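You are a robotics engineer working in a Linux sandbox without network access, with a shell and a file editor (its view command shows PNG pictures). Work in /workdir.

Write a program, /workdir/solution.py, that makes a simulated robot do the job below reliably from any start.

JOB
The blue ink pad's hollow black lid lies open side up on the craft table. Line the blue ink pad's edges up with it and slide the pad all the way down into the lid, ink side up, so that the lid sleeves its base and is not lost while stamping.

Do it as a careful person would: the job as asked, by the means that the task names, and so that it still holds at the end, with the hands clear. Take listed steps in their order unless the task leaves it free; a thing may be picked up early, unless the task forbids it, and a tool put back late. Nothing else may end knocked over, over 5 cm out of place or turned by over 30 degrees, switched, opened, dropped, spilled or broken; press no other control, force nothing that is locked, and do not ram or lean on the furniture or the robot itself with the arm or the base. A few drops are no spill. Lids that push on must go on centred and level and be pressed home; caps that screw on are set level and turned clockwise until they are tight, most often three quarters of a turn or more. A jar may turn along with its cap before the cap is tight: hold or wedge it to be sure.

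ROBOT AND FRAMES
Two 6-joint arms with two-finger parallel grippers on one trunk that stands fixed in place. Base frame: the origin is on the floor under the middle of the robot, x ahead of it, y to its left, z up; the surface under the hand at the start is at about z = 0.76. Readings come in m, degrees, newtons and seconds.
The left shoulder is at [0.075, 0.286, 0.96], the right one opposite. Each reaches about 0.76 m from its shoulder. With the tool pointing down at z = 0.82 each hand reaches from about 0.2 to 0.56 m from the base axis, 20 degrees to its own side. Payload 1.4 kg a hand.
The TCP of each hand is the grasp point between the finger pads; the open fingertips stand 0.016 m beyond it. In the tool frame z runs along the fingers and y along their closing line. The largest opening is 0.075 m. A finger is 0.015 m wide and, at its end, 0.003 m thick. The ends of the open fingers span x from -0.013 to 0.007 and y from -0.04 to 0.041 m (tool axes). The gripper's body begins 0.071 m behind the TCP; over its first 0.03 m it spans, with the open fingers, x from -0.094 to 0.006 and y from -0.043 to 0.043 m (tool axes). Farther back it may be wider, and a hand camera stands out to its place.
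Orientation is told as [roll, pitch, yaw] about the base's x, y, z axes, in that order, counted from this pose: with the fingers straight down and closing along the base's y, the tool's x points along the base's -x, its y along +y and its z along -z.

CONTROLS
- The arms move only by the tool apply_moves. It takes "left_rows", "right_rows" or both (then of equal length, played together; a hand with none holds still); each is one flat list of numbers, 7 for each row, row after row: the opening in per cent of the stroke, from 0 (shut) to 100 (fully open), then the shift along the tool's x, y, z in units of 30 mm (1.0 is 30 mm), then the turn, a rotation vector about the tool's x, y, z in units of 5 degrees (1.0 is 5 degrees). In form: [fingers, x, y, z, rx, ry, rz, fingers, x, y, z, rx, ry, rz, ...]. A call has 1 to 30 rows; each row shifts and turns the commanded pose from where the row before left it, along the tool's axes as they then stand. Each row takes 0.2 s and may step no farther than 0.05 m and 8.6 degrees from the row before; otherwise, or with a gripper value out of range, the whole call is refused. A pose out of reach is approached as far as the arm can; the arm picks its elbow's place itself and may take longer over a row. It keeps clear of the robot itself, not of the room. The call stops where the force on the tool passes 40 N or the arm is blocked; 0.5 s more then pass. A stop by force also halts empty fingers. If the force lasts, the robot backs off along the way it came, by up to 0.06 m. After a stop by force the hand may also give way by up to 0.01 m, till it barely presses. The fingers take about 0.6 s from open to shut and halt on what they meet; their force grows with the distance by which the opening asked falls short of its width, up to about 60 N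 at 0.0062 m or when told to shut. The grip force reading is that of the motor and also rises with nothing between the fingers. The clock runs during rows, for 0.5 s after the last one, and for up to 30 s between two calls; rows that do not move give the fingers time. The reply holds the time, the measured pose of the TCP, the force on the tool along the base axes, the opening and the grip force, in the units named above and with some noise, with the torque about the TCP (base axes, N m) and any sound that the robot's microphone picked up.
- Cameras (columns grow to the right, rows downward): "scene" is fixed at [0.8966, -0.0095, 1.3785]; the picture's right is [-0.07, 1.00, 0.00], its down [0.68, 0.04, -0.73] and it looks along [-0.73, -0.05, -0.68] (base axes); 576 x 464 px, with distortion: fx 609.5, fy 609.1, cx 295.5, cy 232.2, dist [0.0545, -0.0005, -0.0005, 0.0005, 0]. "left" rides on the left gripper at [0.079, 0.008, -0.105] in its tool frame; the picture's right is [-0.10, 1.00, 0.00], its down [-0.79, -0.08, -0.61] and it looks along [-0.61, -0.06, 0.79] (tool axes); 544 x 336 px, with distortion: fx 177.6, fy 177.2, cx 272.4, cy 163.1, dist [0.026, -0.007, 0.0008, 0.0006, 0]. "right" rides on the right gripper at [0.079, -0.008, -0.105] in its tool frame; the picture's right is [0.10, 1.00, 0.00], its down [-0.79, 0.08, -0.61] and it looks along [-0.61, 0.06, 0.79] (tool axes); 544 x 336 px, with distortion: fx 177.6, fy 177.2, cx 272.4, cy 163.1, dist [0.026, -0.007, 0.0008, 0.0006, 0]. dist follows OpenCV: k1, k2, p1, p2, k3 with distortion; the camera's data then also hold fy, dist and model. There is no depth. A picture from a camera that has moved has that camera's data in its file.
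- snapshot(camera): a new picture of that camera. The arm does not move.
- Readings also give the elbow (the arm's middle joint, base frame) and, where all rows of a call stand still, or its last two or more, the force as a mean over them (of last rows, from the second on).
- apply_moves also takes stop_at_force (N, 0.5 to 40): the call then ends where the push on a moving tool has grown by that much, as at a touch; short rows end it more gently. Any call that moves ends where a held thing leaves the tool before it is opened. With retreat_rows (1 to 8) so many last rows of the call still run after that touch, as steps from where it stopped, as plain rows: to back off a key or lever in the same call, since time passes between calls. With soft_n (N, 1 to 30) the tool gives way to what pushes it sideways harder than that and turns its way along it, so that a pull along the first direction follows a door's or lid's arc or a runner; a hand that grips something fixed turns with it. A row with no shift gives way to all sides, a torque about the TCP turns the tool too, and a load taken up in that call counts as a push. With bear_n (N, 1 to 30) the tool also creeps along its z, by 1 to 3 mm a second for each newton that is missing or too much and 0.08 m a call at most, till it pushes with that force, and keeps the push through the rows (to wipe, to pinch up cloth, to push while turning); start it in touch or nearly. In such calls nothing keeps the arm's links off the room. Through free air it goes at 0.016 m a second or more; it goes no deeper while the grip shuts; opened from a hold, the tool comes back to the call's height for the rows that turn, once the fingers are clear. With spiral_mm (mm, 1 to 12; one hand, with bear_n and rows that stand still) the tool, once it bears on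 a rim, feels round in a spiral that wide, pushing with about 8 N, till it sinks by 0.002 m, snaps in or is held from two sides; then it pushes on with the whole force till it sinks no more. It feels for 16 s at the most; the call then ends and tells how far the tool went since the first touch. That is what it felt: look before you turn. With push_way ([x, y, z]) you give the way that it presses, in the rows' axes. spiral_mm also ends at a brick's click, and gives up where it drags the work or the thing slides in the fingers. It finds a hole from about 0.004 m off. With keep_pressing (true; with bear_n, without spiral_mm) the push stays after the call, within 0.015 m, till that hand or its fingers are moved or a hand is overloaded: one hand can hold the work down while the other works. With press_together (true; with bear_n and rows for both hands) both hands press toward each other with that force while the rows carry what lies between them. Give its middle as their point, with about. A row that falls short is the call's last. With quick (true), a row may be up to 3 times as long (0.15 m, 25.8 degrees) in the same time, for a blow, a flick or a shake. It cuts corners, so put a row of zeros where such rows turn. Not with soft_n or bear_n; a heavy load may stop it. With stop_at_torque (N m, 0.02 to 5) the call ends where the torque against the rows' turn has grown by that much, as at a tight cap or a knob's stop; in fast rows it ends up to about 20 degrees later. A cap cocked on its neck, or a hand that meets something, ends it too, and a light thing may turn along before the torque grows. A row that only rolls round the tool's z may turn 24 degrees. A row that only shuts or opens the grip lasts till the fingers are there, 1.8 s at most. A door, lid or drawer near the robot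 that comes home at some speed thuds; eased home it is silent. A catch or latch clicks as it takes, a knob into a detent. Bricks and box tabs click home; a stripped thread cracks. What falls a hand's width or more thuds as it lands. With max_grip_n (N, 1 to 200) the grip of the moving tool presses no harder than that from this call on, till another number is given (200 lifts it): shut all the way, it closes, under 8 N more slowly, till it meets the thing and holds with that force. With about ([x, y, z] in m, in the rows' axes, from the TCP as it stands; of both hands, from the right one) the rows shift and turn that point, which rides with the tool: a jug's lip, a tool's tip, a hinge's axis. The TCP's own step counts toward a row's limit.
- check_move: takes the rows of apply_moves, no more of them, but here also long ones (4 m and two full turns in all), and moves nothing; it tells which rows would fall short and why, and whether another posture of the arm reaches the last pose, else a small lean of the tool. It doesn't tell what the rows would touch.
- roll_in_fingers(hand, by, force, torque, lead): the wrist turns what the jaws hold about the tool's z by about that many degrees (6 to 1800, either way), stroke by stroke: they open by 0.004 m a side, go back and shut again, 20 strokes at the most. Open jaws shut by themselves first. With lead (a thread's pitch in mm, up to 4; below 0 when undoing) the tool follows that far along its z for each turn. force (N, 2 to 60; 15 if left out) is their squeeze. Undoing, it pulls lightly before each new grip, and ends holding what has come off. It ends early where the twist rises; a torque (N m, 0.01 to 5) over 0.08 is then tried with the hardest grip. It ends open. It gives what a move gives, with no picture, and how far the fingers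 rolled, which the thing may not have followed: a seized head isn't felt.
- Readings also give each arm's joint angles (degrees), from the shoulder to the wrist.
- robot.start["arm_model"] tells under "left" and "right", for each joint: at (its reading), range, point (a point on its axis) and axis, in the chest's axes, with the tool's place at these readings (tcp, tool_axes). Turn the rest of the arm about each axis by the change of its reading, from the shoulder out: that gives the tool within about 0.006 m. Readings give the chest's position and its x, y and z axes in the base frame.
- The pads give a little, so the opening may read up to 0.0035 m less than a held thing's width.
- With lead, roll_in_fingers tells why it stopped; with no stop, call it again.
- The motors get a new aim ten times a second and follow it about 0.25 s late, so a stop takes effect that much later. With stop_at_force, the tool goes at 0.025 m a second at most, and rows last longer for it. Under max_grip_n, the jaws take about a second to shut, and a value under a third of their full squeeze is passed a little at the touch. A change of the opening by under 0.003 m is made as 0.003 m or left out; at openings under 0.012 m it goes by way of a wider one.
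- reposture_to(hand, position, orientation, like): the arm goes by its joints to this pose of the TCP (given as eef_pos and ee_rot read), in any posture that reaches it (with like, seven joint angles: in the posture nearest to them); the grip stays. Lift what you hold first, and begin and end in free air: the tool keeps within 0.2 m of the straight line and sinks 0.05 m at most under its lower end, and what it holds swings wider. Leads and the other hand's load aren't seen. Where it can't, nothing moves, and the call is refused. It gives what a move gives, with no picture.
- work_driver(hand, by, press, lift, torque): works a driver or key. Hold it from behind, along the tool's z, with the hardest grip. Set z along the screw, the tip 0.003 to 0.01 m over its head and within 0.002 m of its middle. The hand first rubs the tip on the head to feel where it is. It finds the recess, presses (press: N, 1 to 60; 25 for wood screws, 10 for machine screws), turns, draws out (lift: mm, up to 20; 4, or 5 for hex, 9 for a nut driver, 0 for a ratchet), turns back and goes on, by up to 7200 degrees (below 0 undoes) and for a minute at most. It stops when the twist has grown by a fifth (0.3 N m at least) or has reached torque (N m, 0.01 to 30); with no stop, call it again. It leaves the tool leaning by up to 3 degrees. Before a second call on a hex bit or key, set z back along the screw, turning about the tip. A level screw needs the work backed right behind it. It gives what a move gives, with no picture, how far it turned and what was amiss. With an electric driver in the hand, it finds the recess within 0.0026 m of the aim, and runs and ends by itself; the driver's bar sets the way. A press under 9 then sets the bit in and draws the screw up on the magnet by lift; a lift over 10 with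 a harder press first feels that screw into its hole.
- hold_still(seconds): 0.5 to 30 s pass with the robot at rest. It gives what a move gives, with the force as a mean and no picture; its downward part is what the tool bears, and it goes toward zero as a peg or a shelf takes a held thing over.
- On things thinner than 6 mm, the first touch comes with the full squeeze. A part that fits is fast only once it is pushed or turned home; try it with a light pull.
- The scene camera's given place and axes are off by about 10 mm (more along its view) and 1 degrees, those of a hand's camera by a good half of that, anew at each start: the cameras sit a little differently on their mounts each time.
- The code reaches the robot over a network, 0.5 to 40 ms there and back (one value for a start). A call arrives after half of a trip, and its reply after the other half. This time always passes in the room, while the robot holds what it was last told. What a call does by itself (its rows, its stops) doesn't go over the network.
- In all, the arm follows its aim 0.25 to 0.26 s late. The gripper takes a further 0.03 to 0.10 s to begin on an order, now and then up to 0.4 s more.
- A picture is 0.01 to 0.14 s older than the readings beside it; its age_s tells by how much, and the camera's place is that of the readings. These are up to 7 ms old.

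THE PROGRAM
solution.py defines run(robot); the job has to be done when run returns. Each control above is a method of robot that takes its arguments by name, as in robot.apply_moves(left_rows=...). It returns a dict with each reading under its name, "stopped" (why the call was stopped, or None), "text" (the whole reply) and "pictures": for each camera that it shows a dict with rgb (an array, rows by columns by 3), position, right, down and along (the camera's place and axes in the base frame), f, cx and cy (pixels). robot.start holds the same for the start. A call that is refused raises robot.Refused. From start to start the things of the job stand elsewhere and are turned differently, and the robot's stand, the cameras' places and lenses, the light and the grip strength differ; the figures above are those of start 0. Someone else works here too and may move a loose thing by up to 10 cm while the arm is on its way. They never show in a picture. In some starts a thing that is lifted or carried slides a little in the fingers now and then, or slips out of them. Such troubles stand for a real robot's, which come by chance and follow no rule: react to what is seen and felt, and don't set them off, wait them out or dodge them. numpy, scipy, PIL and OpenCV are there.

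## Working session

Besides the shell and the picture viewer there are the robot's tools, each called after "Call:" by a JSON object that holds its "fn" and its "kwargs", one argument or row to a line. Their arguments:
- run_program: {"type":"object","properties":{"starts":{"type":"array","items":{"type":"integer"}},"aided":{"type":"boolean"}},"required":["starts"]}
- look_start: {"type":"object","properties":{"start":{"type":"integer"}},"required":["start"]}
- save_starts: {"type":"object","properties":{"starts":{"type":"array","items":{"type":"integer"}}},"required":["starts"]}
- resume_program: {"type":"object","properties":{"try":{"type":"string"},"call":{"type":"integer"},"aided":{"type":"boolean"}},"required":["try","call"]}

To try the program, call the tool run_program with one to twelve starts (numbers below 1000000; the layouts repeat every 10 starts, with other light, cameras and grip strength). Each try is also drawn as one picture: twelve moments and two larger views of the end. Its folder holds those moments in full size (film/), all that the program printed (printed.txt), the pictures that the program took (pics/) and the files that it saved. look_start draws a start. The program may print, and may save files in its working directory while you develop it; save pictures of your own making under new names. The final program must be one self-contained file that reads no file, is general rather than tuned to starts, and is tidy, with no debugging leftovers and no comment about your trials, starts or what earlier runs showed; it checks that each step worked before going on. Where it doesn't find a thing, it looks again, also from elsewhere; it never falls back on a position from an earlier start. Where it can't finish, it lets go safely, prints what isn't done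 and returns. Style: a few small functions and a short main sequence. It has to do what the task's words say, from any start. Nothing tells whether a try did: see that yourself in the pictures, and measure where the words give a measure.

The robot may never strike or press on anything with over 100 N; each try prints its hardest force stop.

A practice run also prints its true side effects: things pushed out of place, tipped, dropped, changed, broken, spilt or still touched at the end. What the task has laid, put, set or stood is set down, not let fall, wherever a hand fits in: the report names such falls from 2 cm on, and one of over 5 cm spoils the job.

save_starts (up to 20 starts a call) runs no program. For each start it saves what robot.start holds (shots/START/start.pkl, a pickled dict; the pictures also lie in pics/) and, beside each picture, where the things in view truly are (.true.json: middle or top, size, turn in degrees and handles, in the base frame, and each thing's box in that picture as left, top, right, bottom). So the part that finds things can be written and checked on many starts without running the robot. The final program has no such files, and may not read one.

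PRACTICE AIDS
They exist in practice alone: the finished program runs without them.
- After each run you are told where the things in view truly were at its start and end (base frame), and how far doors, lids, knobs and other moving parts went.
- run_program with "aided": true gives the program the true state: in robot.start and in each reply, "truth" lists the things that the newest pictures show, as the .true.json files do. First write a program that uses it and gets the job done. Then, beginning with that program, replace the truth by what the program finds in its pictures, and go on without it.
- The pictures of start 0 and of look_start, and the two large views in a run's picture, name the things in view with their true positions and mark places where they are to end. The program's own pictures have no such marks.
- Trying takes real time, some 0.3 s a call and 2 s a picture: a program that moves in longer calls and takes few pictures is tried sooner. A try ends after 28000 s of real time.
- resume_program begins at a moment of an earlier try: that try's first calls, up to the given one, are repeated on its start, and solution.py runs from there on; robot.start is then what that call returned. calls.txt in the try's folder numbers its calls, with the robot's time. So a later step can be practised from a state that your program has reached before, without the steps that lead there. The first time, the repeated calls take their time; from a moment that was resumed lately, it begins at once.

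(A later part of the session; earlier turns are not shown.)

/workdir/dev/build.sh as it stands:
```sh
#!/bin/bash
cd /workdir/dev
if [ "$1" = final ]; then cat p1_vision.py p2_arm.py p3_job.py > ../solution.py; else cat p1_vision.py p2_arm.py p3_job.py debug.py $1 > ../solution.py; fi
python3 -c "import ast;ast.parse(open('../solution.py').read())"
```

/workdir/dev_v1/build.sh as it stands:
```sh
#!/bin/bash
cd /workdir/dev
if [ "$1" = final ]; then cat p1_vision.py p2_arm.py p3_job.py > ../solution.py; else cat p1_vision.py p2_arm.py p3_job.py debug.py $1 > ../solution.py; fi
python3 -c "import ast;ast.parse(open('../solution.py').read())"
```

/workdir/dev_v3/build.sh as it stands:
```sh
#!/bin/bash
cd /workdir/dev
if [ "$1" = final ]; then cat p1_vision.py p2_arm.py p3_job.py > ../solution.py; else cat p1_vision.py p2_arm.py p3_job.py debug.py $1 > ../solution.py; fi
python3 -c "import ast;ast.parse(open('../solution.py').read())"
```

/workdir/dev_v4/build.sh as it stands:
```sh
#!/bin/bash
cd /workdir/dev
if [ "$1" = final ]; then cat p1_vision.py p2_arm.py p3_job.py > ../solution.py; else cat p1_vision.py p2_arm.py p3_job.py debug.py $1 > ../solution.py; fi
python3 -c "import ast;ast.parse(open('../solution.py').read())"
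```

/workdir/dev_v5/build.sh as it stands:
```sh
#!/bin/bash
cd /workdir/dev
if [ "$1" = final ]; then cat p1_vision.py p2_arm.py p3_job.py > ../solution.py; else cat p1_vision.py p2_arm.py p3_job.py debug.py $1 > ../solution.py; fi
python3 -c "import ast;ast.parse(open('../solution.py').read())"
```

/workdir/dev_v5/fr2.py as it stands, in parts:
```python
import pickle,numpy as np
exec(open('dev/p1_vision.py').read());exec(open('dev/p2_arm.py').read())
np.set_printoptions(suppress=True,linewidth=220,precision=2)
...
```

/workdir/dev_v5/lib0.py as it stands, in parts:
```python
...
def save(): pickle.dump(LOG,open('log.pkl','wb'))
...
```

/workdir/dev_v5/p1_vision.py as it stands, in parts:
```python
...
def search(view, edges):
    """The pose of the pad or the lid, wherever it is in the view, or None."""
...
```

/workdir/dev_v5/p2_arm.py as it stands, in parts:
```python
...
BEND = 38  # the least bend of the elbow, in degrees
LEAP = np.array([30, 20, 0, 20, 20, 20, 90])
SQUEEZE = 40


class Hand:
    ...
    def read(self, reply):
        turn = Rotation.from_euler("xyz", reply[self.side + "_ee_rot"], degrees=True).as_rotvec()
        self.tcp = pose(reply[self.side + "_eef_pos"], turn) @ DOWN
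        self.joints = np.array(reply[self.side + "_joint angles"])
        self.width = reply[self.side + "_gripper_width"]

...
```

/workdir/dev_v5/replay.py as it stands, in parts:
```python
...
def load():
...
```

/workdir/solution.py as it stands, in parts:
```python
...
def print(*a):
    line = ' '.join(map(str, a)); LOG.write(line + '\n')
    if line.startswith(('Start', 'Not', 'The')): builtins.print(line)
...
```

```bash
cd /workdir && python3 - <<'E'
p='dev/p2_arm.py';s=open(p).read()
s=s.replace("LEAP = np.array([30, 20, 0, 20, 20, 20, 90])\nSQUEEZE = 40\n","LEAP = np.array([30, 20, 0, 20, 20, 20, 90])  # each joint's largest step in the search for a posture\nSQUEEZE = 40  # the grip, in newtons\n")
open(p,'w').write(s)
E
dev/build.sh final && wc -l solution.py && (python3 -m pyflakes solution.py 2>&1 | head); grep -nE "truth|pickle|open\(|debug|DBG" solution.py; awk 'length>125' solution.py; md5sum solution.py
python3 - <<'E'
import ast,re
s=open('/workdir/solution.py').read();t=ast.parse(s)
names=[n.name for n in ast.walk(t) if isinstance(n,(ast.FunctionDef,ast.ClassDef))]
for n in t.body:
    if isinstance(n,ast.Assign):
        names+= [x.id for tt in n.targets for x in ast.walk(tt) if isinstance(x,ast.Name)]
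print([n for n in names if len(re.findall(r'\b'+n+r'\b',s))<2])
E
```

```text
758 solution.py
python3.13: No module named pyflakes
8a526da90b812b8d111eaa869dc24ded  solution.py
['run']
```

Call:
{"fn": "run_program", "kwargs": {
  "starts": [200,201,202,203,204,205,206,207,208,209]
}}

```text
start 200: the program ran to its end; ended at 63 s after 59 calls; force stops 0; side effects: none; picture: runs/025_start200/film.png
truly, at the start (base frame, m): ink pad middle [0.41, -0.113, 0.767], turned -135.0 degrees; ink pad lid middle [0.53, -0.021, 0.765], turned -105.0 degrees; fine paint brush middle [0.492, -0.388, 0.763], turned -41.0 degrees; thin paint brush middle [0.5, -0.408, 0.764], turned -38.0 degrees; medium paint brush middle [0.52, -0.401, 0.765], turned -45.0 degrees; thick paint brush middle [0.494, -0.427, 0.766], turned -30.0 degrees; narrow brush towel middle [0.523, -0.412, 0.76], its own corners [[0.468, -0.304, 0.76], [0.413, -0.362, 0.76], [0.578, -0.52, 0.762], [0.633, -0.463, 0.761]], 100% lying open; practice card middle [0.601, -0.262, 0.76], turned -131.0 degrees; bottom-edge tape strip middle [0.36, -0.53, 0.764], turned -121.0 degrees; left-edge tape strip middle [0.449, -0.521, 0.764], turned 149.0 degrees; white wax crayon middle [0.418, -0.552, 0.768], turned 48.0 degrees; watercolour card middle [0.419, -0.566, 0.764], turned -121.0 degrees; large craft mat middle [0.41, -0.57, 0.761], turned -133.0 degrees; small craft mat middle [0.421, -0.568, 0.762], turned -121.0 degrees; flat greeting card middle [0.686, -0.148, 0.76], turned -138.0 degrees
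truly, at the end (base frame, m): ink pad middle [0.524, -0.026, 0.768], turned -105.0 degrees; ink pad lid middle [0.524, -0.026, 0.765], turned -105.0 degrees; bottom-edge tape strip middle [0.36, -0.53, 0.764], turned -121.0 degrees; white wax crayon middle [0.418, -0.552, 0.768], turned 48.0 degrees; left-edge tape strip middle [0.449, -0.521, 0.764], turned 149.0 degrees; fine paint brush middle [0.492, -0.388, 0.763], turned -41.0 degrees; large craft mat middle [0.41, -0.57, 0.761], turned -133.0 degrees; watercolour card middle [0.419, -0.566, 0.764], turned -121.0 degrees; small craft mat middle [0.421, -0.568, 0.762], turned -121.0 degrees; thick paint brush middle [0.494, -0.427, 0.766], turned -30.0 degrees; thin paint brush middle [0.5, -0.408, 0.764], turned -38.0 degrees; crimson paint pan middle [0.24, -0.641, 0.766], turned -146.0 degrees; right-edge tape strip middle [0.392, -0.614, 0.764], turned 149.0 degrees; mixing flap middle [0.174, -0.629, 0.771], turned to 180.0 degrees (shut 0.0, open 180.0); medium paint brush middle [0.52, -0.401, 0.765], turned -45.0 degrees; narrow brush towel middle [0.523, -0.412, 0.76], its own corners [[0.468, -0.304, 0.76], [0.413, -0.362, 0.76], [0.578, -0.52, 0.762], [0.633, -0.463, 0.761]], 100% lying open
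truly, parts that move: mixing flap turns from 0 (shut) to 180 (open) degrees: 180 at the start, 180 to 180 on the way, 180 at the end
Starting over: the pad is not where it was.
The pad is seated in its lid.

start 201: the program ran to its end; ended at 62 s after 57 calls; force stops 0; side effects: none; picture: runs/025_start201/film.png
truly, at the start (base frame, m): ink pad middle [0.445, -0.148, 0.767], turned -135.0 degrees; ink pad lid middle [0.566, -0.057, 0.765], turned -105.0 degrees; fine paint brush middle [0.527, -0.423, 0.763], turned -41.0 degrees; thin paint brush middle [0.535, -0.443, 0.764], turned -38.0 degrees; medium paint brush middle [0.555, -0.436, 0.765], turned -45.0 degrees; thick paint brush middle [0.529, -0.463, 0.766], turned -30.0 degrees; narrow brush towel middle [0.558, -0.448, 0.76], its own corners [[0.503, -0.34, 0.76], [0.448, -0.397, 0.76], [0.613, -0.556, 0.762], [0.668, -0.498, 0.761]], 100% lying open; practice card middle [0.636, -0.297, 0.76], turned -131.0 degrees; bottom-edge tape strip middle [0.396, -0.565, 0.764], turned -121.0 degrees; left-edge tape strip middle [0.484, -0.556, 0.764], turned 149.0 degrees; white wax crayon middle [0.453, -0.588, 0.768], turned 48.0 degrees
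truly, at the end (base frame, m): ink pad middle [0.565, -0.057, 0.768], turned -105.0 degrees; ink pad lid middle [0.565, -0.056, 0.765], turned -105.0 degrees; bottom-edge tape strip middle [0.396, -0.565, 0.764], turned -121.0 degrees; fine paint brush middle [0.527, -0.423, 0.763], turned -41.0 degrees; white wax crayon middle [0.453, -0.588, 0.768], turned 48.0 degrees; left-edge tape strip middle [0.484, -0.556, 0.764], turned 149.0 degrees; thin paint brush middle [0.535, -0.443, 0.764], turned -38.0 degrees; thick paint brush middle [0.529, -0.463, 0.766], turned -30.0 degrees; large craft mat middle [0.446, -0.605, 0.761], turned -133.0 degrees; mixing flap middle [0.21, -0.664, 0.771], turned to 180.0 degrees (shut 0.0, open 180.0); watercolour card middle [0.455, -0.602, 0.764], turned -121.0 degrees; small craft mat middle [0.456, -0.603, 0.762], turned -121.0 degrees; crimson paint pan middle [0.276, -0.676, 0.766], turned -146.0 degrees; medium paint brush middle [0.555, -0.436, 0.765], turned -45.0 degrees; narrow brush towel middle [0.558, -0.448, 0.76], its own corners [[0.503, -0.34, 0.76], [0.448, -0.397, 0.76], [0.613, -0.556, 0.762], [0.668, -0.498, 0.761]], 100% lying open; dark violet paint pan middle [0.258, -0.688, 0.766], turned -146.0 degrees
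truly, parts that move: mixing flap turns from 0 (shut) to 180 (open) degrees: 180 at the start, 180 to 180 on the way, 180 at the end
Starting over: the pad is not where it was.
The pad is seated in its lid.

start 202: the program ran to its end; ended at 84 s after 73 calls; force stops 0; side effects: none; picture: runs/025_start202/film.png
truly, at the start (base frame, m): ink pad middle [0.41, 0.028, 0.767], turned -135.0 degrees; ink pad lid middle [0.53, 0.12, 0.765], turned -105.0 degrees; fine paint brush middle [0.492, -0.246, 0.763], turned -41.0 degrees; thin paint brush middle [0.5, -0.267, 0.764], turned -38.0 degrees; medium paint brush middle [0.52, -0.259, 0.765], turned -45.0 degrees; thick paint brush middle [0.494, -0.286, 0.766], turned -30.0 degrees; narrow brush towel middle [0.523, -0.271, 0.76], its own corners [[0.468, -0.163, 0.76], [0.413, -0.22, 0.76], [0.578, -0.379, 0.762], [0.633, -0.322, 0.761]], 100% lying open; practice card middle [0.601, -0.12, 0.76], turned -131.0 degrees; bottom-edge tape strip middle [0.36, -0.388, 0.764], turned -121.0 degrees; left-edge tape strip middle [0.449, -0.379, 0.764], turned 149.0 degrees; white wax crayon middle [0.418, -0.411, 0.768], turned 48.0 degrees; watercolour card middle [0.419, -0.425, 0.764], turned -121.0 degrees; flat greeting card middle [0.686, -0.007, 0.76], turned -138.0 degrees; large craft mat middle [0.41, -0.428, 0.761], turned -133.0 degrees; small craft mat middle [0.421, -0.427, 0.762], turned -121.0 degrees
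truly, at the end (base frame, m): ink pad middle [0.525, 0.115, 0.768], turned -106.0 degrees; ink pad lid middle [0.526, 0.116, 0.765], turned -106.0 degrees; bottom-edge tape strip middle [0.36, -0.388, 0.764], turned -121.0 degrees; crimson paint pan middle [0.24, -0.499, 0.766], turned -146.0 degrees; dark violet paint pan middle [0.223, -0.511, 0.766], turned -146.0 degrees; white wax crayon middle [0.418, -0.411, 0.768], turned 48.0 degrees; mixing flap middle [0.174, -0.487, 0.771], turned to 180.0 degrees (shut 0.0, open 180.0); teal paint pan middle [0.259, -0.529, 0.766], turned -146.0 degrees; right-edge tape strip middle [0.392, -0.472, 0.764], turned 149.0 degrees; large craft mat middle [0.41, -0.428, 0.761], turned -133.0 degrees; watercolour card middle [0.419, -0.425, 0.764], turned -121.0 degrees; orange pan of yellow paint middle [0.207, -0.522, 0.766], turned -146.0 degrees; small craft mat middle [0.421, -0.427, 0.762], turned -121.0 degrees; ochre paint pan middle [0.242, -0.54, 0.766], turned -146.0 degrees; blue paint pan middle [0.228, -0.55, 0.766], turned -146.0 degrees; watercolour tin middle [0.211, -0.541, 0.766], turned -146.0 degrees
truly, parts that move: mixing flap turns from 0 (shut) to 180 (open) degrees: 180 at the start, 180 to 180 on the way, 180 at the end
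Starting over: the pad is not where it was.
The pad is seated in its lid.

start 203: the program ran to its end; ended at 66 s after 60 calls; force stops 0; side effects: none; picture: runs/025_start203/film.png
truly, at the start (base frame, m): ink pad middle [0.41, -0.042, 0.767], turned -135.0 degrees; ink pad lid middle [0.53, 0.049, 0.765], turned -105.0 degrees; fine paint brush middle [0.492, -0.317, 0.763], turned -41.0 degrees; thin paint brush middle [0.5, -0.337, 0.764], turned -38.0 degrees; practice card middle [0.601, -0.191, 0.76], turned -131.0 degrees; medium paint brush middle [0.52, -0.33, 0.765], turned -45.0 degrees; thick paint brush middle [0.494, -0.357, 0.766], turned -30.0 degrees; narrow brush towel middle [0.523, -0.342, 0.76], its own corners [[0.468, -0.234, 0.76], [0.413, -0.291, 0.76], [0.578, -0.45, 0.762], [0.633, -0.392, 0.761]], 100% lying open; bottom-edge tape strip middle [0.36, -0.459, 0.764], turned -121.0 degrees; left-edge tape strip middle [0.449, -0.45, 0.764], turned 149.0 degrees; flat greeting card middle [0.686, -0.078, 0.76], turned -138.0 degrees; white wax crayon middle [0.418, -0.482, 0.768], turned 48.0 degrees; watercolour card middle [0.419, -0.496, 0.764], turned -121.0 degrees; large craft mat middle [0.41, -0.499, 0.761], turned -133.0 degrees; small craft mat middle [0.421, -0.497, 0.762], turned -121.0 degrees
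truly, at the end (base frame, m): ink pad middle [0.529, 0.048, 0.768], turned -105.0 degrees; ink pad lid middle [0.53, 0.048, 0.765], turned -105.0 degrees; bottom-edge tape strip middle [0.36, -0.459, 0.764], turned -121.0 degrees; white wax crayon middle [0.418, -0.482, 0.768], turned 48.0 degrees; large craft mat middle [0.41, -0.499, 0.761], turned -133.0 degrees; crimson paint pan middle [0.24, -0.57, 0.766], turned -146.0 degrees; watercolour card middle [0.419, -0.496, 0.764], turned -121.0 degrees; small craft mat middle [0.421, -0.497, 0.762], turned -121.0 degrees; left-edge tape strip middle [0.449, -0.45, 0.764], turned 149.0 degrees; mixing flap middle [0.174, -0.558, 0.771], turned to 180.0 degrees (shut 0.0, open 180.0); right-edge tape strip middle [0.392, -0.543, 0.764], turned 149.0 degrees; dark violet paint pan middle [0.223, -0.582, 0.766], turned -146.0 degrees; teal paint pan middle [0.259, -0.6, 0.766], turned -146.0 degrees; orange pan of yellow paint middle [0.207, -0.592, 0.766], turned -146.0 degrees; ochre paint pan middle [0.242, -0.611, 0.766], turned -146.0 degrees; pink paint pan middle [0.189, -0.605, 0.766], turned -146.0 degrees
truly, parts that move: mixing flap turns from 0 (shut) to 180 (open) degrees: 180 at the start, 180 to 180 on the way, 180 at the end
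Starting over: the pad is not where it was.
The pad is seated in its lid.

start 204: the program ran to its end; ended at 66 s after 61 calls; force stops 0; side effects: none; picture: runs/025_start204/film.png
truly, at the start (base frame, m): ink pad middle [0.41, -0.042, 0.767], turned -135.0 degrees; ink pad lid middle [0.53, 0.05, 0.765], turned -105.0 degrees; fine paint brush middle [0.492, -0.317, 0.763], turned -41.0 degrees; thin paint brush middle [0.5, -0.337, 0.764], turned -38.0 degrees; medium paint brush middle [0.52, -0.33, 0.765], turned -45.0 degrees; practice card middle [0.601, -0.191, 0.76], turned -131.0 degrees; thick paint brush middle [0.494, -0.357, 0.766], turned -30.0 degrees; narrow brush towel middle [0.523, -0.342, 0.76], its own corners [[0.468, -0.234, 0.76], [0.413, -0.291, 0.76], [0.578, -0.45, 0.762], [0.633, -0.392, 0.761]], 100% lying open; bottom-edge tape strip middle [0.36, -0.459, 0.764], turned -121.0 degrees
truly, at the end (base frame, m): ink pad middle [0.528, 0.048, 0.768], turned -105.0 degrees; ink pad lid middle [0.528, 0.048, 0.765], turned -105.0 degrees; bottom-edge tape strip middle [0.36, -0.459, 0.764], turned -121.0 degrees; white wax crayon middle [0.418, -0.482, 0.768], turned 48.0 degrees; large craft mat middle [0.41, -0.499, 0.761], turned -133.0 degrees; watercolour card middle [0.419, -0.496, 0.764], turned -121.0 degrees; crimson paint pan middle [0.24, -0.57, 0.766], turned -146.0 degrees; small craft mat middle [0.421, -0.497, 0.762], turned -121.0 degrees; left-edge tape strip middle [0.449, -0.45, 0.764], turned 149.0 degrees; mixing flap middle [0.175, -0.558, 0.771], turned to 180.0 degrees (shut 0.0, open 180.0); right-edge tape strip middle [0.392, -0.543, 0.764], turned 149.0 degrees; dark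 violet paint pan middle [0.223, -0.582, 0.766], turned -146.0 degrees; teal paint pan middle [0.259, -0.6, 0.766], turned -146.0 degrees; orange pan of yellow paint middle [0.207, -0.592, 0.766], turned -146.0 degrees; ochre paint pan middle [0.242, -0.611, 0.766], turned -146.0 degrees; pink paint pan middle [0.189, -0.605, 0.766], turned -146.0 degrees
truly, parts that move: mixing flap turns from 0 (shut) to 180 (open) degrees: 180 at the start, 180 to 180 on the way, 180 at the end
Starting over: the pad is not where it was.
The pad is seated in its lid.

start 205: the program ran to its end; ended at 87 s after 97 calls; force stops 1, the hardest at 40 N; side effects: none; picture: runs/025_start205/film.png
truly, at the start (base frame, m): ink pad middle [0.375, -0.007, 0.767], turned -135.0 degrees; ink pad lid middle [0.495, 0.085, 0.765], turned -105.0 degrees; bottom-edge tape strip middle [0.325, -0.424, 0.764], turned -121.0 degrees; white wax crayon middle [0.382, -0.446, 0.768], turned 48.0 degrees; right-edge tape strip middle [0.357, -0.508, 0.764], turned 149.0 degrees; crimson paint pan middle [0.205, -0.535, 0.766], turned -146.0 degrees; large craft mat middle [0.375, -0.464, 0.761], turned -133.0 degrees; watercolour card middle [0.384, -0.46, 0.764], turned -121.0 degrees; small craft mat middle [0.385, -0.462, 0.762], turned -121.0 degrees; teal paint pan middle [0.224, -0.564, 0.766], turned -146.0 degrees; dark violet paint pan middle [0.188, -0.546, 0.766], turned -146.0 degrees; ochre paint pan middle [0.207, -0.575, 0.766], turned -146.0 degrees; mixing flap middle [0.139, -0.522, 0.771], turned to 180.0 degrees (shut 0.0, open 180.0); left-edge tape strip middle [0.414, -0.414, 0.764], turned 149.0 degrees; orange pan of yellow paint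 middle [0.172, -0.557, 0.766], turned -146.0 degrees; blue paint pan middle [0.192, -0.585, 0.766], turned -146.0 degrees
truly, at the end (base frame, m): ink pad middle [0.493, 0.083, 0.768], turned -105.0 degrees; ink pad lid middle [0.494, 0.084, 0.765], turned -105.0 degrees; bottom-edge tape strip middle [0.325, -0.424, 0.764], turned -121.0 degrees; white wax crayon middle [0.382, -0.446, 0.768], turned 48.0 degrees; large craft mat middle [0.375, -0.464, 0.761], turned -133.0 degrees; watercolour card middle [0.384, -0.46, 0.764], turned -121.0 degrees; small craft mat middle [0.385, -0.462, 0.762], turned -121.0 degrees; right-edge tape strip middle [0.357, -0.508, 0.764], turned 149.0 degrees; left-edge tape strip middle [0.414, -0.414, 0.764], turned 149.0 degrees; crimson paint pan middle [0.205, -0.535, 0.766], turned -146.0 degrees; dark violet paint pan middle [0.188, -0.546, 0.766], turned -146.0 degrees; teal paint pan middle [0.224, -0.564, 0.766], turned -146.0 degrees; mixing flap middle [0.139, -0.522, 0.771], turned to 180.0 degrees (shut 0.0, open 180.0); ochre paint pan middle [0.207, -0.575, 0.766], turned -146.0 degrees; orange pan of yellow paint middle [0.172, -0.557, 0.766], turned -146.0 degrees; top-edge tape strip middle [0.443, -0.496, 0.764], turned -121.0 degrees
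truly, parts that move: mixing flap turns from 0 (shut) to 180 (open) degrees: 180 at the start, 180 to 180 on the way, 180 at the end
Starting over: the left arm was stopped: stopped in row 3 (left hand): the force on the tool passed its limit at 40 N (the readings are from after the stop); the commanded pose is now the measured one.
The pad is seated in its lid.

start 206: the program ran to its end; ended at 85 s after 80 calls; force stops 0; side effects: none; picture: runs/025_start206/film.png
truly, at the start (base frame, m): ink pad middle [0.375, -0.007, 0.767], turned -135.0 degrees; ink pad lid middle [0.495, 0.085, 0.765], turned -105.0 degrees; fine paint brush middle [0.457, -0.282, 0.763], turned -41.0 degrees; thin paint brush middle [0.465, -0.302, 0.764], turned -38.0 degrees; medium paint brush middle [0.485, -0.295, 0.765], turned -45.0 degrees; thick paint brush middle [0.458, -0.321, 0.766], turned -30.0 degrees; practice card middle [0.566, -0.155, 0.76], turned -131.0 degrees; narrow brush towel middle [0.488, -0.306, 0.76], its own corners [[0.433, -0.198, 0.76], [0.378, -0.255, 0.76], [0.543, -0.414, 0.762], [0.598, -0.357, 0.761]], 100% lying open; bottom-edge tape strip middle [0.325, -0.424, 0.764], turned -121.0 degrees; left-edge tape strip middle [0.414, -0.414, 0.764], turned 149.0 degrees; flat greeting card middle [0.651, -0.042, 0.76], turned -138.0 degrees; white wax crayon middle [0.382, -0.446, 0.768], turned 48.0 degrees
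truly, at the end (base frame, m): ink pad middle [0.493, 0.084, 0.768], turned -105.0 degrees; ink pad lid middle [0.494, 0.084, 0.765], turned -105.0 degrees; bottom-edge tape strip middle [0.325, -0.424, 0.764], turned -121.0 degrees; white wax crayon middle [0.382, -0.446, 0.768], turned 48.0 degrees; large craft mat middle [0.375, -0.464, 0.761], turned -133.0 degrees; watercolour card middle [0.384, -0.46, 0.764], turned -121.0 degrees; small craft mat middle [0.385, -0.462, 0.762], turned -121.0 degrees; right-edge tape strip middle [0.357, -0.508, 0.764], turned 149.0 degrees; left-edge tape strip middle [0.414, -0.414, 0.764], turned 149.0 degrees; crimson paint pan middle [0.205, -0.535, 0.766], turned -146.0 degrees; dark violet paint pan middle [0.188, -0.546, 0.766], turned -146.0 degrees; teal paint pan middle [0.224, -0.564, 0.766], turned -146.0 degrees; mixing flap middle [0.139, -0.522, 0.771], turned to 180.0 degrees (shut 0.0, open 180.0); ochre paint pan middle [0.207, -0.575, 0.766], turned -146.0 degrees; top-edge tape strip middle [0.443, -0.496, 0.764], turned -121.0 degrees; blue paint pan middle [0.192, -0.585, 0.766], turned -146.0 degrees
truly, parts that move: mixing flap turns from 0 (shut) to 180 (open) degrees: 180 at the start, 180 to 180 on the way, 180 at the end
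Starting over: the left arm was stopped: stopped in row 12 (left hand): the held thing left the tool; the commanded pose is now the measured one.
The pad is seated in its lid.

start 207: the program ran to its end; ended at 60 s after 56 calls; force stops 0; side effects: none; picture: runs/025_start207/film.png
truly, at the start (base frame, m): ink pad middle [0.41, -0.042, 0.767], turned -135.0 degrees; ink pad lid middle [0.53, 0.05, 0.765], turned -105.0 degrees; fine paint brush middle [0.492, -0.317, 0.763], turned -41.0 degrees; thin paint brush middle [0.5, -0.337, 0.764], turned -38.0 degrees; medium paint brush middle [0.52, -0.33, 0.765], turned -45.0 degrees; thick paint brush middle [0.494, -0.357, 0.766], turned -30.0 degrees; narrow brush towel middle [0.523, -0.342, 0.76], its own corners [[0.468, -0.234, 0.76], [0.413, -0.291, 0.76], [0.578, -0.45, 0.762], [0.633, -0.392, 0.761]], 100% lying open; practice card middle [0.601, -0.191, 0.76], turned -131.0 degrees; bottom-edge tape strip middle [0.36, -0.459, 0.764], turned -121.0 degrees; left-edge tape strip middle [0.449, -0.45, 0.764], turned 149.0 degrees; white wax crayon middle [0.418, -0.482, 0.768], turned 48.0 degrees; watercolour card middle [0.419, -0.496, 0.764], turned -121.0 degrees; large craft mat middle [0.41, -0.499, 0.761], turned -133.0 degrees; small craft mat middle [0.421, -0.497, 0.762], turned -121.0 degrees; flat greeting card middle [0.686, -0.078, 0.76], turned -138.0 degrees
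truly, at the end (base frame, m): ink pad middle [0.528, 0.048, 0.768], turned -105.0 degrees; ink pad lid middle [0.528, 0.047, 0.765], turned -105.0 degrees; bottom-edge tape strip middle [0.36, -0.459, 0.764], turned -121.0 degrees; white wax crayon middle [0.418, -0.482, 0.768], turned 48.0 degrees; large craft mat middle [0.41, -0.499, 0.761], turned -133.0 degrees; watercolour card middle [0.419, -0.496, 0.764], turned -121.0 degrees; crimson paint pan middle [0.24, -0.57, 0.766], turned -146.0 degrees; small craft mat middle [0.421, -0.497, 0.762], turned -121.0 degrees; left-edge tape strip middle [0.449, -0.45, 0.764], turned 149.0 degrees; mixing flap middle [0.175, -0.558, 0.771], turned to 180.0 degrees (shut 0.0, open 180.0); right-edge tape strip middle [0.392, -0.543, 0.764], turned 149.0 degrees; dark violet paint pan middle [0.223, -0.582, 0.766], turned -146.0 degrees; teal paint pan middle [0.259, -0.6, 0.766], turned -146.0 degrees; orange pan of yellow paint middle [0.207, -0.592, 0.766], turned -146.0 degrees; ochre paint pan middle [0.242, -0.611, 0.766], turned -146.0 degrees; pink paint pan middle [0.189, -0.605, 0.766], turned -146.0 degrees
truly, parts that move: mixing flap turns from 0 (shut) to 180 (open) degrees: 180 at the start, 180 to 180 on the way, 180 at the end
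The pad is seated in its lid.

start 208: the program ran to its end; ended at 52 s after 56 calls; force stops 0; side effects: none; picture: runs/025_start208/film.png
truly, at the start (base frame, m): ink pad middle [0.445, -0.148, 0.767], turned -135.0 degrees; ink pad lid middle [0.566, -0.057, 0.765], turned -105.0 degrees; fine paint brush middle [0.527, -0.423, 0.763], turned -41.0 degrees; thin paint brush middle [0.535, -0.443, 0.764], turned -38.0 degrees; medium paint brush middle [0.555, -0.436, 0.765], turned -45.0 degrees; thick paint brush middle [0.529, -0.463, 0.766], turned -30.0 degrees; narrow brush towel middle [0.558, -0.448, 0.76], its own corners [[0.503, -0.34, 0.76], [0.448, -0.397, 0.76], [0.613, -0.556, 0.762], [0.668, -0.498, 0.761]], 100% lying open; bottom-edge tape strip middle [0.396, -0.565, 0.764], turned -121.0 degrees; practice card middle [0.636, -0.297, 0.76], turned -131.0 degrees; left-edge tape strip middle [0.484, -0.556, 0.764], turned 149.0 degrees; white wax crayon middle [0.453, -0.588, 0.768], turned 48.0 degrees
truly, at the end (base frame, m): ink pad middle [0.564, -0.057, 0.768], turned -105.0 degrees; ink pad lid middle [0.564, -0.057, 0.765], turned -105.0 degrees; bottom-edge tape strip middle [0.396, -0.565, 0.764], turned -121.0 degrees; fine paint brush middle [0.527, -0.423, 0.763], turned -41.0 degrees; white wax crayon middle [0.453, -0.588, 0.768], turned 48.0 degrees; left-edge tape strip middle [0.484, -0.556, 0.764], turned 149.0 degrees; thin paint brush middle [0.535, -0.443, 0.764], turned -38.0 degrees; thick paint brush middle [0.529, -0.463, 0.766], turned -30.0 degrees; large craft mat middle [0.446, -0.605, 0.761], turned -133.0 degrees; watercolour card middle [0.455, -0.602, 0.764], turned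 -121.0 degrees; small craft mat middle [0.456, -0.603, 0.762], turned -121.0 degrees; mixing flap middle [0.21, -0.664, 0.771], turned to 180.0 degrees (shut 0.0, open 180.0); medium paint brush middle [0.555, -0.436, 0.765], turned -45.0 degrees; crimson paint pan middle [0.276, -0.676, 0.766], turned -146.0 degrees; narrow brush towel middle [0.558, -0.448, 0.76], its own corners [[0.503, -0.34, 0.76], [0.448, -0.397, 0.76], [0.613, -0.556, 0.762], [0.668, -0.498, 0.761]], 100% lying open; right-edge tape strip middle [0.427, -0.649, 0.764], turned 149.0 degrees
truly, parts that move: mixing flap turns from 0 (shut) to 180 (open) degrees: 180 at the start, 180 to 180 on the way, 180 at the end
The pad is seated in its lid.

start 209: the program ran to its end; ended at 65 s after 59 calls; force stops 0; side effects: none; picture: runs/025_start209/film.png
truly, at the start (base frame, m): ink pad middle [0.516, 0.064, 0.767], turned -135.0 degrees; ink pad lid middle [0.636, 0.156, 0.765], turned -105.0 degrees; fine paint brush middle [0.598, -0.211, 0.763], turned -41.0 degrees; bottom-edge tape strip middle [0.466, -0.353, 0.764], turned -121.0 degrees; thin paint brush middle [0.606, -0.231, 0.764], turned -38.0 degrees
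truly, at the end (base frame, m): ink pad middle [0.635, 0.16, 0.768], turned -105.0 degrees; ink pad lid middle [0.635, 0.159, 0.765], turned -105.0 degrees; mixing flap middle [0.28, -0.452, 0.771], turned to 180.0 degrees (shut 0.0, open 180.0); dark violet paint pan middle [0.329, -0.476, 0.766], turned -146.0 degrees; crimson paint pan middle [0.346, -0.464, 0.766], turned -146.0 degrees; orange pan of yellow paint middle [0.313, -0.486, 0.766], turned -146.0 degrees; pink paint pan middle [0.295, -0.499, 0.766], turned -146.0 degrees; dark indigo paint pan middle [0.281, -0.508, 0.766], turned -146.0 degrees; watercolour tin middle [0.317, -0.505, 0.766], turned -146.0 degrees; brown paint pan middle [0.267, -0.517, 0.766], turned -146.0 degrees; ochre paint pan middle [0.348, -0.505, 0.766], turned -146.0 degrees; teal paint pan middle [0.365, -0.494, 0.766], turned -146.0 degrees; blue paint pan middle [0.334, -0.515, 0.766], turned -146.0 degrees; olive pan of lemon paint middle [0.319, -0.525, 0.766], turned -146.0 degrees; red paint pan middle [0.305, -0.534, 0.766], turned -146.0 degrees; dark green paint pan middle [0.288, -0.545, 0.766], turned -146.0 degrees
truly, parts that move: mixing flap turns from 0 (shut) to 180 (open) degrees: 180 at the start, 180 to 180 on the way, 180 at the end; watercolour tin lid turns from 0 (shut) to 180 (open) degrees: 180 at the start, 180 to 180 on the way, 180 at the end
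The pad is seated in its lid.
```

```bash
cd /workdir && ls runs/025_start205 runs/025_start205/film; ls runs/025_start205/pics | head -80 | tr '\n' ' '; cut -c1-220 runs/025_start205/calls.txt | head -70
```

```text
runs/025_start205:
calls.txt
film
film.png
pics
printed.txt
solution.py

runs/025_start205/film:
00_0s.png
01_3s.png
02_16s.png
03_21s.png
04_32s.png
05_37s.png
06_48s.png
07_53s.png
08_64s.png
09_69s.png
10_83s.png
11_87s.png
000_left.json 000_left.png 000_right.json 000_right.png 000_scene.json 000_scene.png 003_scene.json 003_scene.png 006_left.json 006_left.png 008_left.json 008_left.png 011_left.json 011_left.png 015_left.json 015_left.png 017_left.json 017_left.png 020_left.json 020_left.png 029_left.json 029_left.png 038_left.json 038_left.png 044_left.json 044_left.png 047_left.json 047_left.png 049_left.json 049_left.png 052_left.json 052_left.png 056_left.json 056_left.png 062_left.json 062_left.png 067_left.json 067_left.png 069_left.json 069_left.png 077_left.json 077_left.png 081_left.json 081_left.png 084_left.json 084_left.png 087_left.json 087_left.png 093_left.json 093_left.png 095_left.json 095_left.png 097_left.json 097_left.png 099_left.json 099_left.png 102_left.json 102_left.png 106_left.json 106_left.png 109_left.json 109_left.png 1 2.1 s apply_moves
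2 3.0 s apply_moves
3 3.1 s snapshot
4 10.7 s apply_moves
5 10.7 s snapshot
6 11.5 s apply_moves
7 11.5 s snapshot
8 12.5 s apply_moves
9 13.2 s apply_moves
10 13.2 s snapshot
11 14.8 s apply_moves
12 15.9 s apply_moves
13 15.9 s snapshot
14 17.1 s apply_moves
15 17.1 s snapshot
16 18.1 s apply_moves
17 18.9 s apply_moves
18 18.9 s snapshot
19 19.6 s apply_moves
20 20.4 s apply_moves
21 21.1 s apply_moves
22 21.8 s apply_moves
23 22.5 s apply_moves
24 23.2 s apply_moves
25 23.9 s apply_moves
26 24.0 s snapshot
27 24.9 s apply_moves
28 25.9 s apply_moves
29 26.8 s apply_moves
30 27.5 s apply_moves
31 28.2 s apply_moves
32 28.9 s apply_moves
33 29.6 s apply_moves
34 29.6 s snapshot
35 30.8 s apply_moves
36 31.9 s apply_moves
37 33.1 s apply_moves
38 33.8 s apply_moves
39 33.8 s snapshot
40 37.1 s apply_moves
41 37.1 s snapshot
42 38.1 s apply_moves
43 38.1 s snapshot
44 39.7 s apply_moves
45 40.8 s apply_moves
46 40.8 s snapshot
47 42.0 s apply_moves
48 42.7 s apply_moves
49 42.7 s snapshot
50 43.7 s apply_moves
51 44.6 s apply_moves
52 45.4 s apply_moves
53 46.1 s apply_moves
54 46.8 s apply_moves
55 46.8 s snapshot
56 47.8 s apply_moves
57 48.5 s apply_moves
58 49.2 s apply_moves
59 49.2 s snapshot
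60 50.0 s apply_moves
61 50.0 s snapshot
62 51.6 s apply_moves
63 53.0 s apply_moves
64 54.3 s apply_moves
65 58.2 s apply_moves
66 58.9 s apply_moves
67 58.9 s snapshot
68 60.8 s apply_moves
69 61.5 s apply_moves
70 62.2 s apply_moves
```

View /workdir/runs/025_start205/film.png

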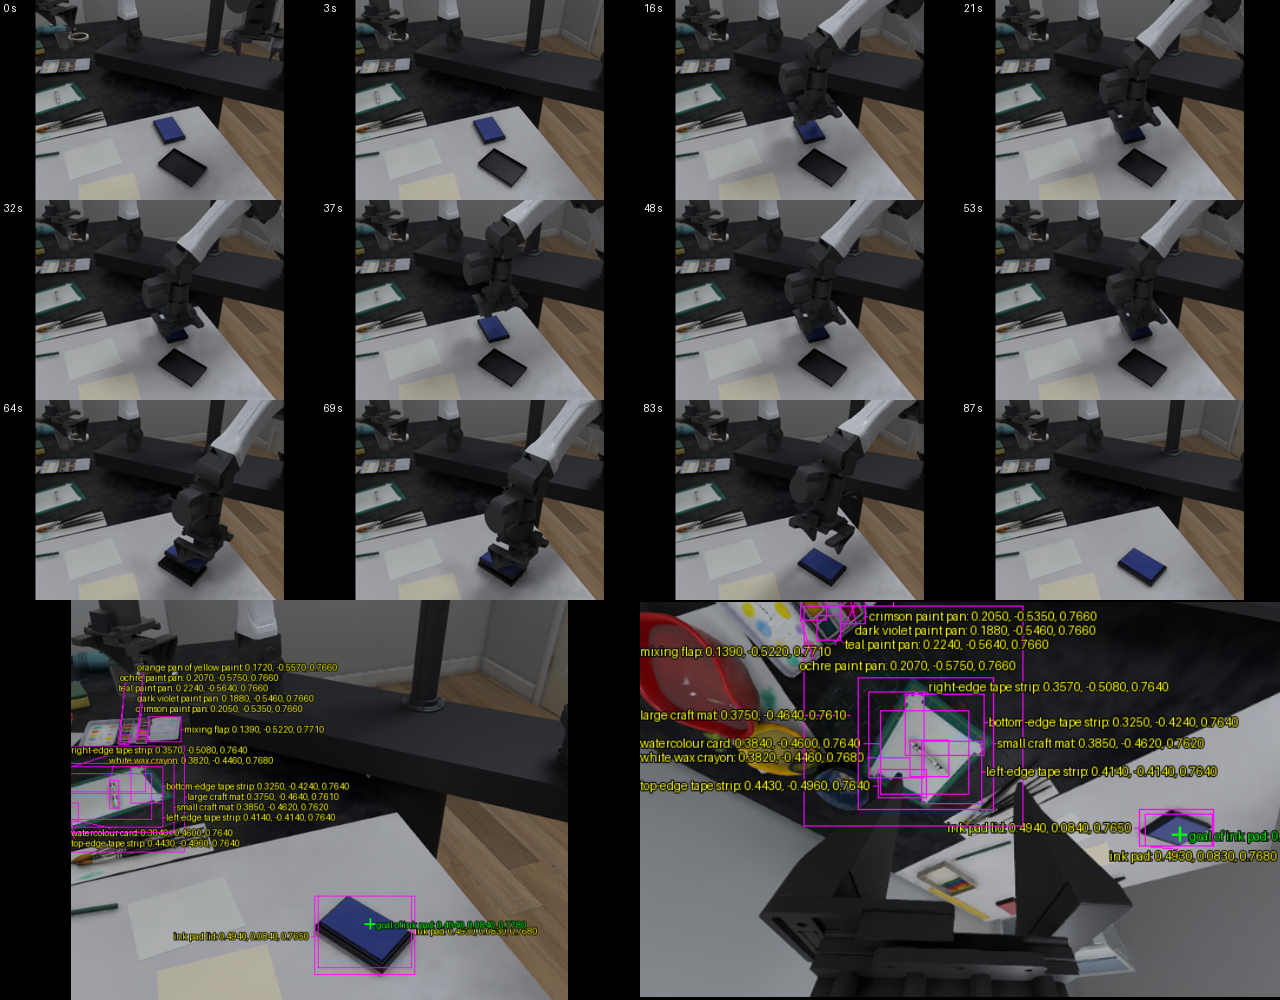

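```bash
cd /workdir && python3 - <<'E'
from PIL import Image
import json
fs=['006','008','011','015','017','020','029','038','044','062']
W=Image.new('RGB',(544*2+0,336*5))
for i,f in enumerate(fs):
    W.paste(Image.open(f'runs/025_start205/pics/{f}_left.png'),((i%2)*544,(i//2)*336))
    j=json.load(open(f'runs/025_start205/pics/{f}_left.json'));print(f,j.get('position'))
W.save('v.png')
E
```

```text
006 [0.3166, -0.0634, 0.9486]
008 [0.3172, -0.0658, 0.9456]
011 [0.3073, -0.0648, 0.9497]
015 [0.3064, -0.0655, 0.9244]
017 [0.3058, -0.0646, 0.9081]
020 [0.3072, -0.0651, 0.8988]
029 [0.3073, -0.0638, 0.8952]
038 [0.3064, -0.0629, 0.8923]
044 [0.3043, -0.06, 0.9457]
062 [0.2974, -0.0525, 0.8994]
```

View /workdir/v.png

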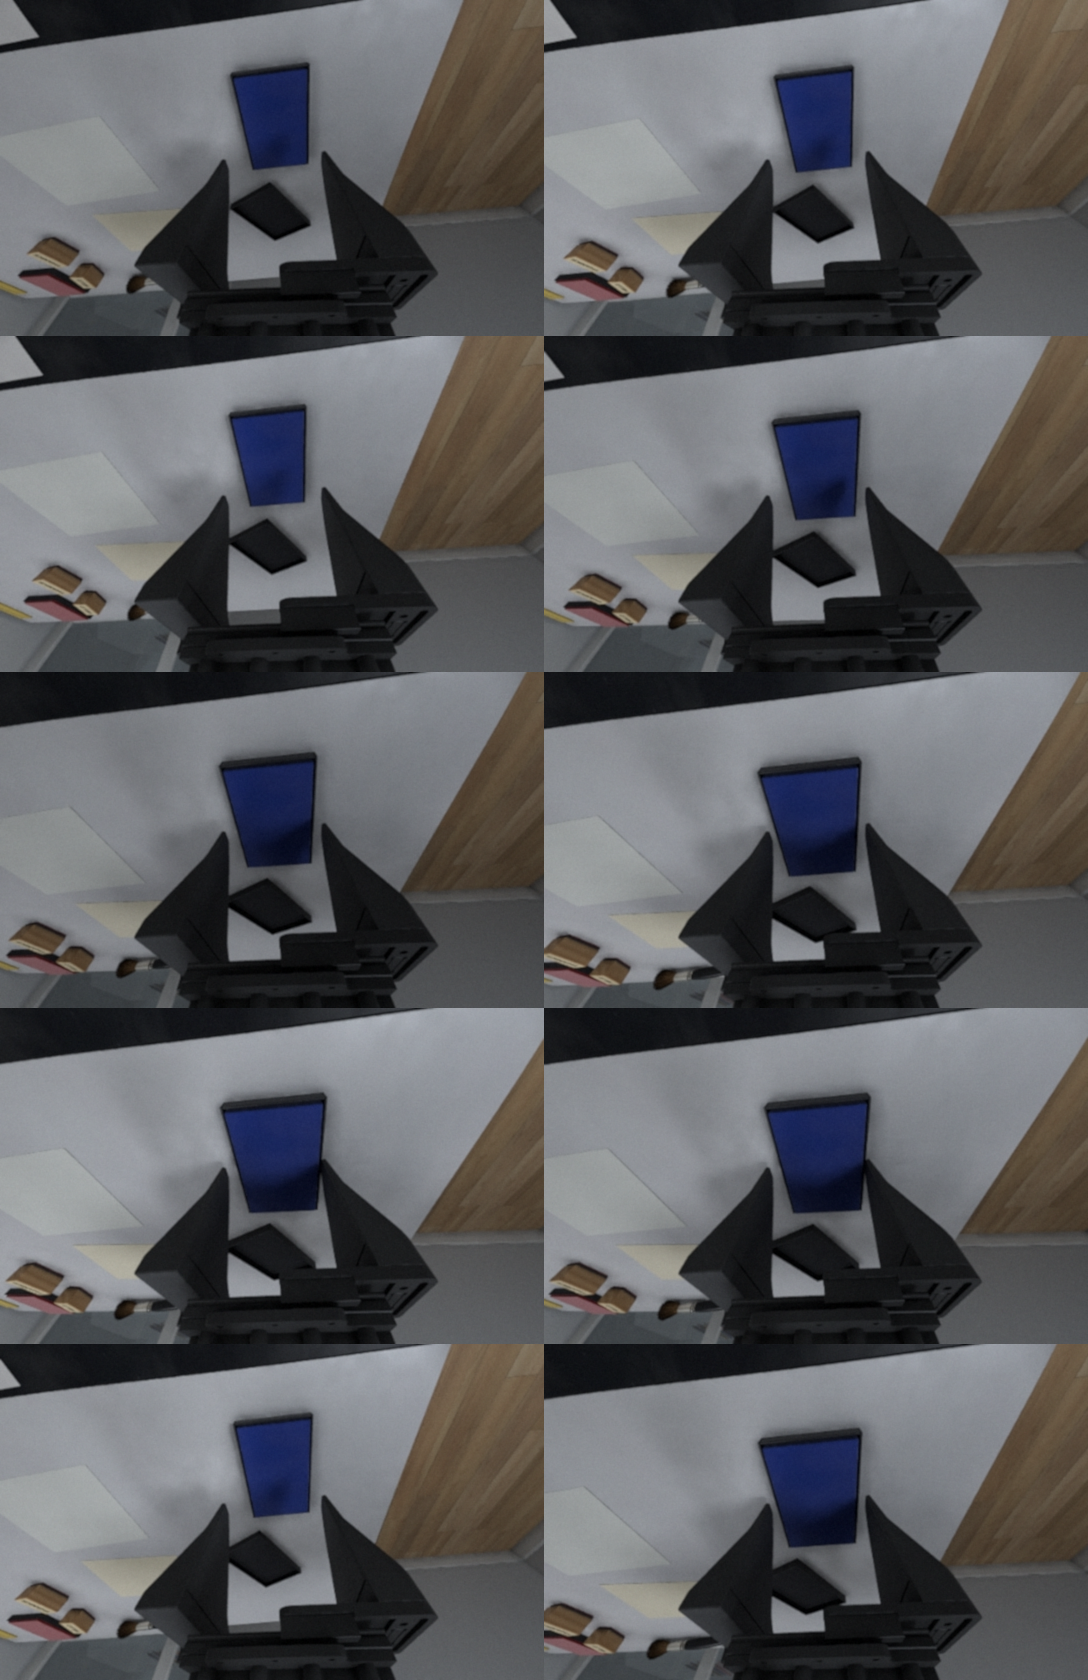

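```bash
cd /workdir && python3 - <<'E'
import re,glob,numpy as np
rows=[]
for f in sorted(glob.glob('runs/0[12]*/log.txt')):
    for l in open(f):
        m=re.search(r'go (\w+) \[([^\]]*)\] x(\d+) err \[([^\]]*)\].* F \[([^\]]*)\] w ([\d.]+)',l)
        if m:
            F=[float(x) for x in m[5].split(',')];p=[float(x) for x in m[2].split()]
            rows.append((f.split('/')[1],l[:5],p[2],int(m[3]),m[4],F,float(m[6])))
Fz=np.array([r[5][2] for r in rows]);print(len(rows),np.percentile(Fz,[0,0.1,1,50,99,99.9,100]))
for r in rows:
    if abs(r[5][2])>6: print(r)
E
dev/build.sh
```

```text
4083 [-5.2   -4.5   -3.9   -0.3    3.1    8.718 16.3  ]
('011_start23', '#229 ', 0.7838, 7, '-4.1 -1.1 -0.1', [-3.6, 1.3, 7.7], 0.0)
('011_start26', '#105 ', 0.7865, 7, '-3.2 -0.8  0.3', [-0.5, -2.0, 6.5], 0.0)
('011_start26', '#119 ', 0.7837, 7, ' 7.6  3.  -1.8', [-14.2, 7.0, 16.3], 0.0)
('016_start28', '#57 t', 0.7879, 7, '3.8 4.  2.9', [-6.0, -2.4, 8.8], 0.0749)
('017_start1', '#173 ', 0.7859, 7, '-4.3  1.3 -3.4', [0.6, -0.1, 6.8], 0.0)
('017_start1', '#181 ', 0.7859, 7, '-1.7 -2.4 -3.6', [0.3, -3.3, 9.3], 0.0)
('017_start1', '#189 ', 0.7859, 7, ' -0.8 -11.8  -3.8', [-1.1, -3.4, 11.9], 0.0)
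('017_start1', '#197 ', 0.7859, 7, '  1.7 -17.8  -5.2', [1.5, -3.6, 10.4], 0.0)
('019_start33', '#222 ', 0.7914, 7, '-3.6 -0.4 -2.7', [4.2, -1.2, 7.8], 0.0)
```

Call:
{"fn": "run_program", "kwargs": {
  "starts": [205],
  "aided": true
}}

```text
start 205: the program ran to its end; ended at 65 s after 67 calls; force stops 0; side effects: none; picture: runs/026_start205/film.png
truly, at the start (base frame, m): ink pad middle [0.375, -0.007, 0.767], turned -135.0 degrees; ink pad lid middle [0.495, 0.085, 0.765], turned -105.0 degrees; bottom-edge tape strip middle [0.325, -0.424, 0.764], turned -121.0 degrees; white wax crayon middle [0.382, -0.446, 0.768], turned 48.0 degrees; right-edge tape strip middle [0.357, -0.508, 0.764], turned 149.0 degrees; crimson paint pan middle [0.205, -0.535, 0.766], turned -146.0 degrees; large craft mat middle [0.375, -0.464, 0.761], turned -133.0 degrees; watercolour card middle [0.384, -0.46, 0.764], turned -121.0 degrees; small craft mat middle [0.385, -0.462, 0.762], turned -121.0 degrees; teal paint pan middle [0.224, -0.564, 0.766], turned -146.0 degrees; dark violet paint pan middle [0.188, -0.546, 0.766], turned -146.0 degrees; ochre paint pan middle [0.207, -0.575, 0.766], turned -146.0 degrees; mixing flap middle [0.139, -0.522, 0.771], turned to 180.0 degrees (shut 0.0, open 180.0); left-edge tape strip middle [0.414, -0.414, 0.764], turned 149.0 degrees; orange pan of yellow paint middle [0.172, -0.557, 0.766], turned -146.0 degrees; blue paint pan middle [0.192, -0.585, 0.766], turned -146.0 degrees
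truly, at the end (base frame, m): ink pad middle [0.49, 0.081, 0.768], turned -105.0 degrees; ink pad lid middle [0.49, 0.082, 0.765], turned -105.0 degrees; bottom-edge tape strip middle [0.325, -0.424, 0.764], turned -121.0 degrees; white wax crayon middle [0.382, -0.446, 0.768], turned 48.0 degrees; large craft mat middle [0.375, -0.464, 0.761], turned -133.0 degrees; watercolour card middle [0.384, -0.46, 0.764], turned -121.0 degrees; small craft mat middle [0.385, -0.462, 0.762], turned -121.0 degrees; right-edge tape strip middle [0.357, -0.508, 0.764], turned 149.0 degrees; left-edge tape strip middle [0.414, -0.414, 0.764], turned 149.0 degrees; crimson paint pan middle [0.205, -0.535, 0.766], turned -146.0 degrees; dark violet paint pan middle [0.188, -0.546, 0.766], turned -146.0 degrees; teal paint pan middle [0.224, -0.564, 0.766], turned -146.0 degrees; mixing flap middle [0.139, -0.522, 0.771], turned to 180.0 degrees (shut 0.0, open 180.0); ochre paint pan middle [0.207, -0.575, 0.766], turned -146.0 degrees; orange pan of yellow paint middle [0.172, -0.557, 0.766], turned -146.0 degrees; top-edge tape strip middle [0.443, -0.496, 0.764], turned -121.0 degrees
truly, parts that move: mixing flap turns from 0 (shut) to 180 (open) degrees: 180 at the start, 180 to 180 on the way, 180 at the end
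The pad is seated in its lid.
```

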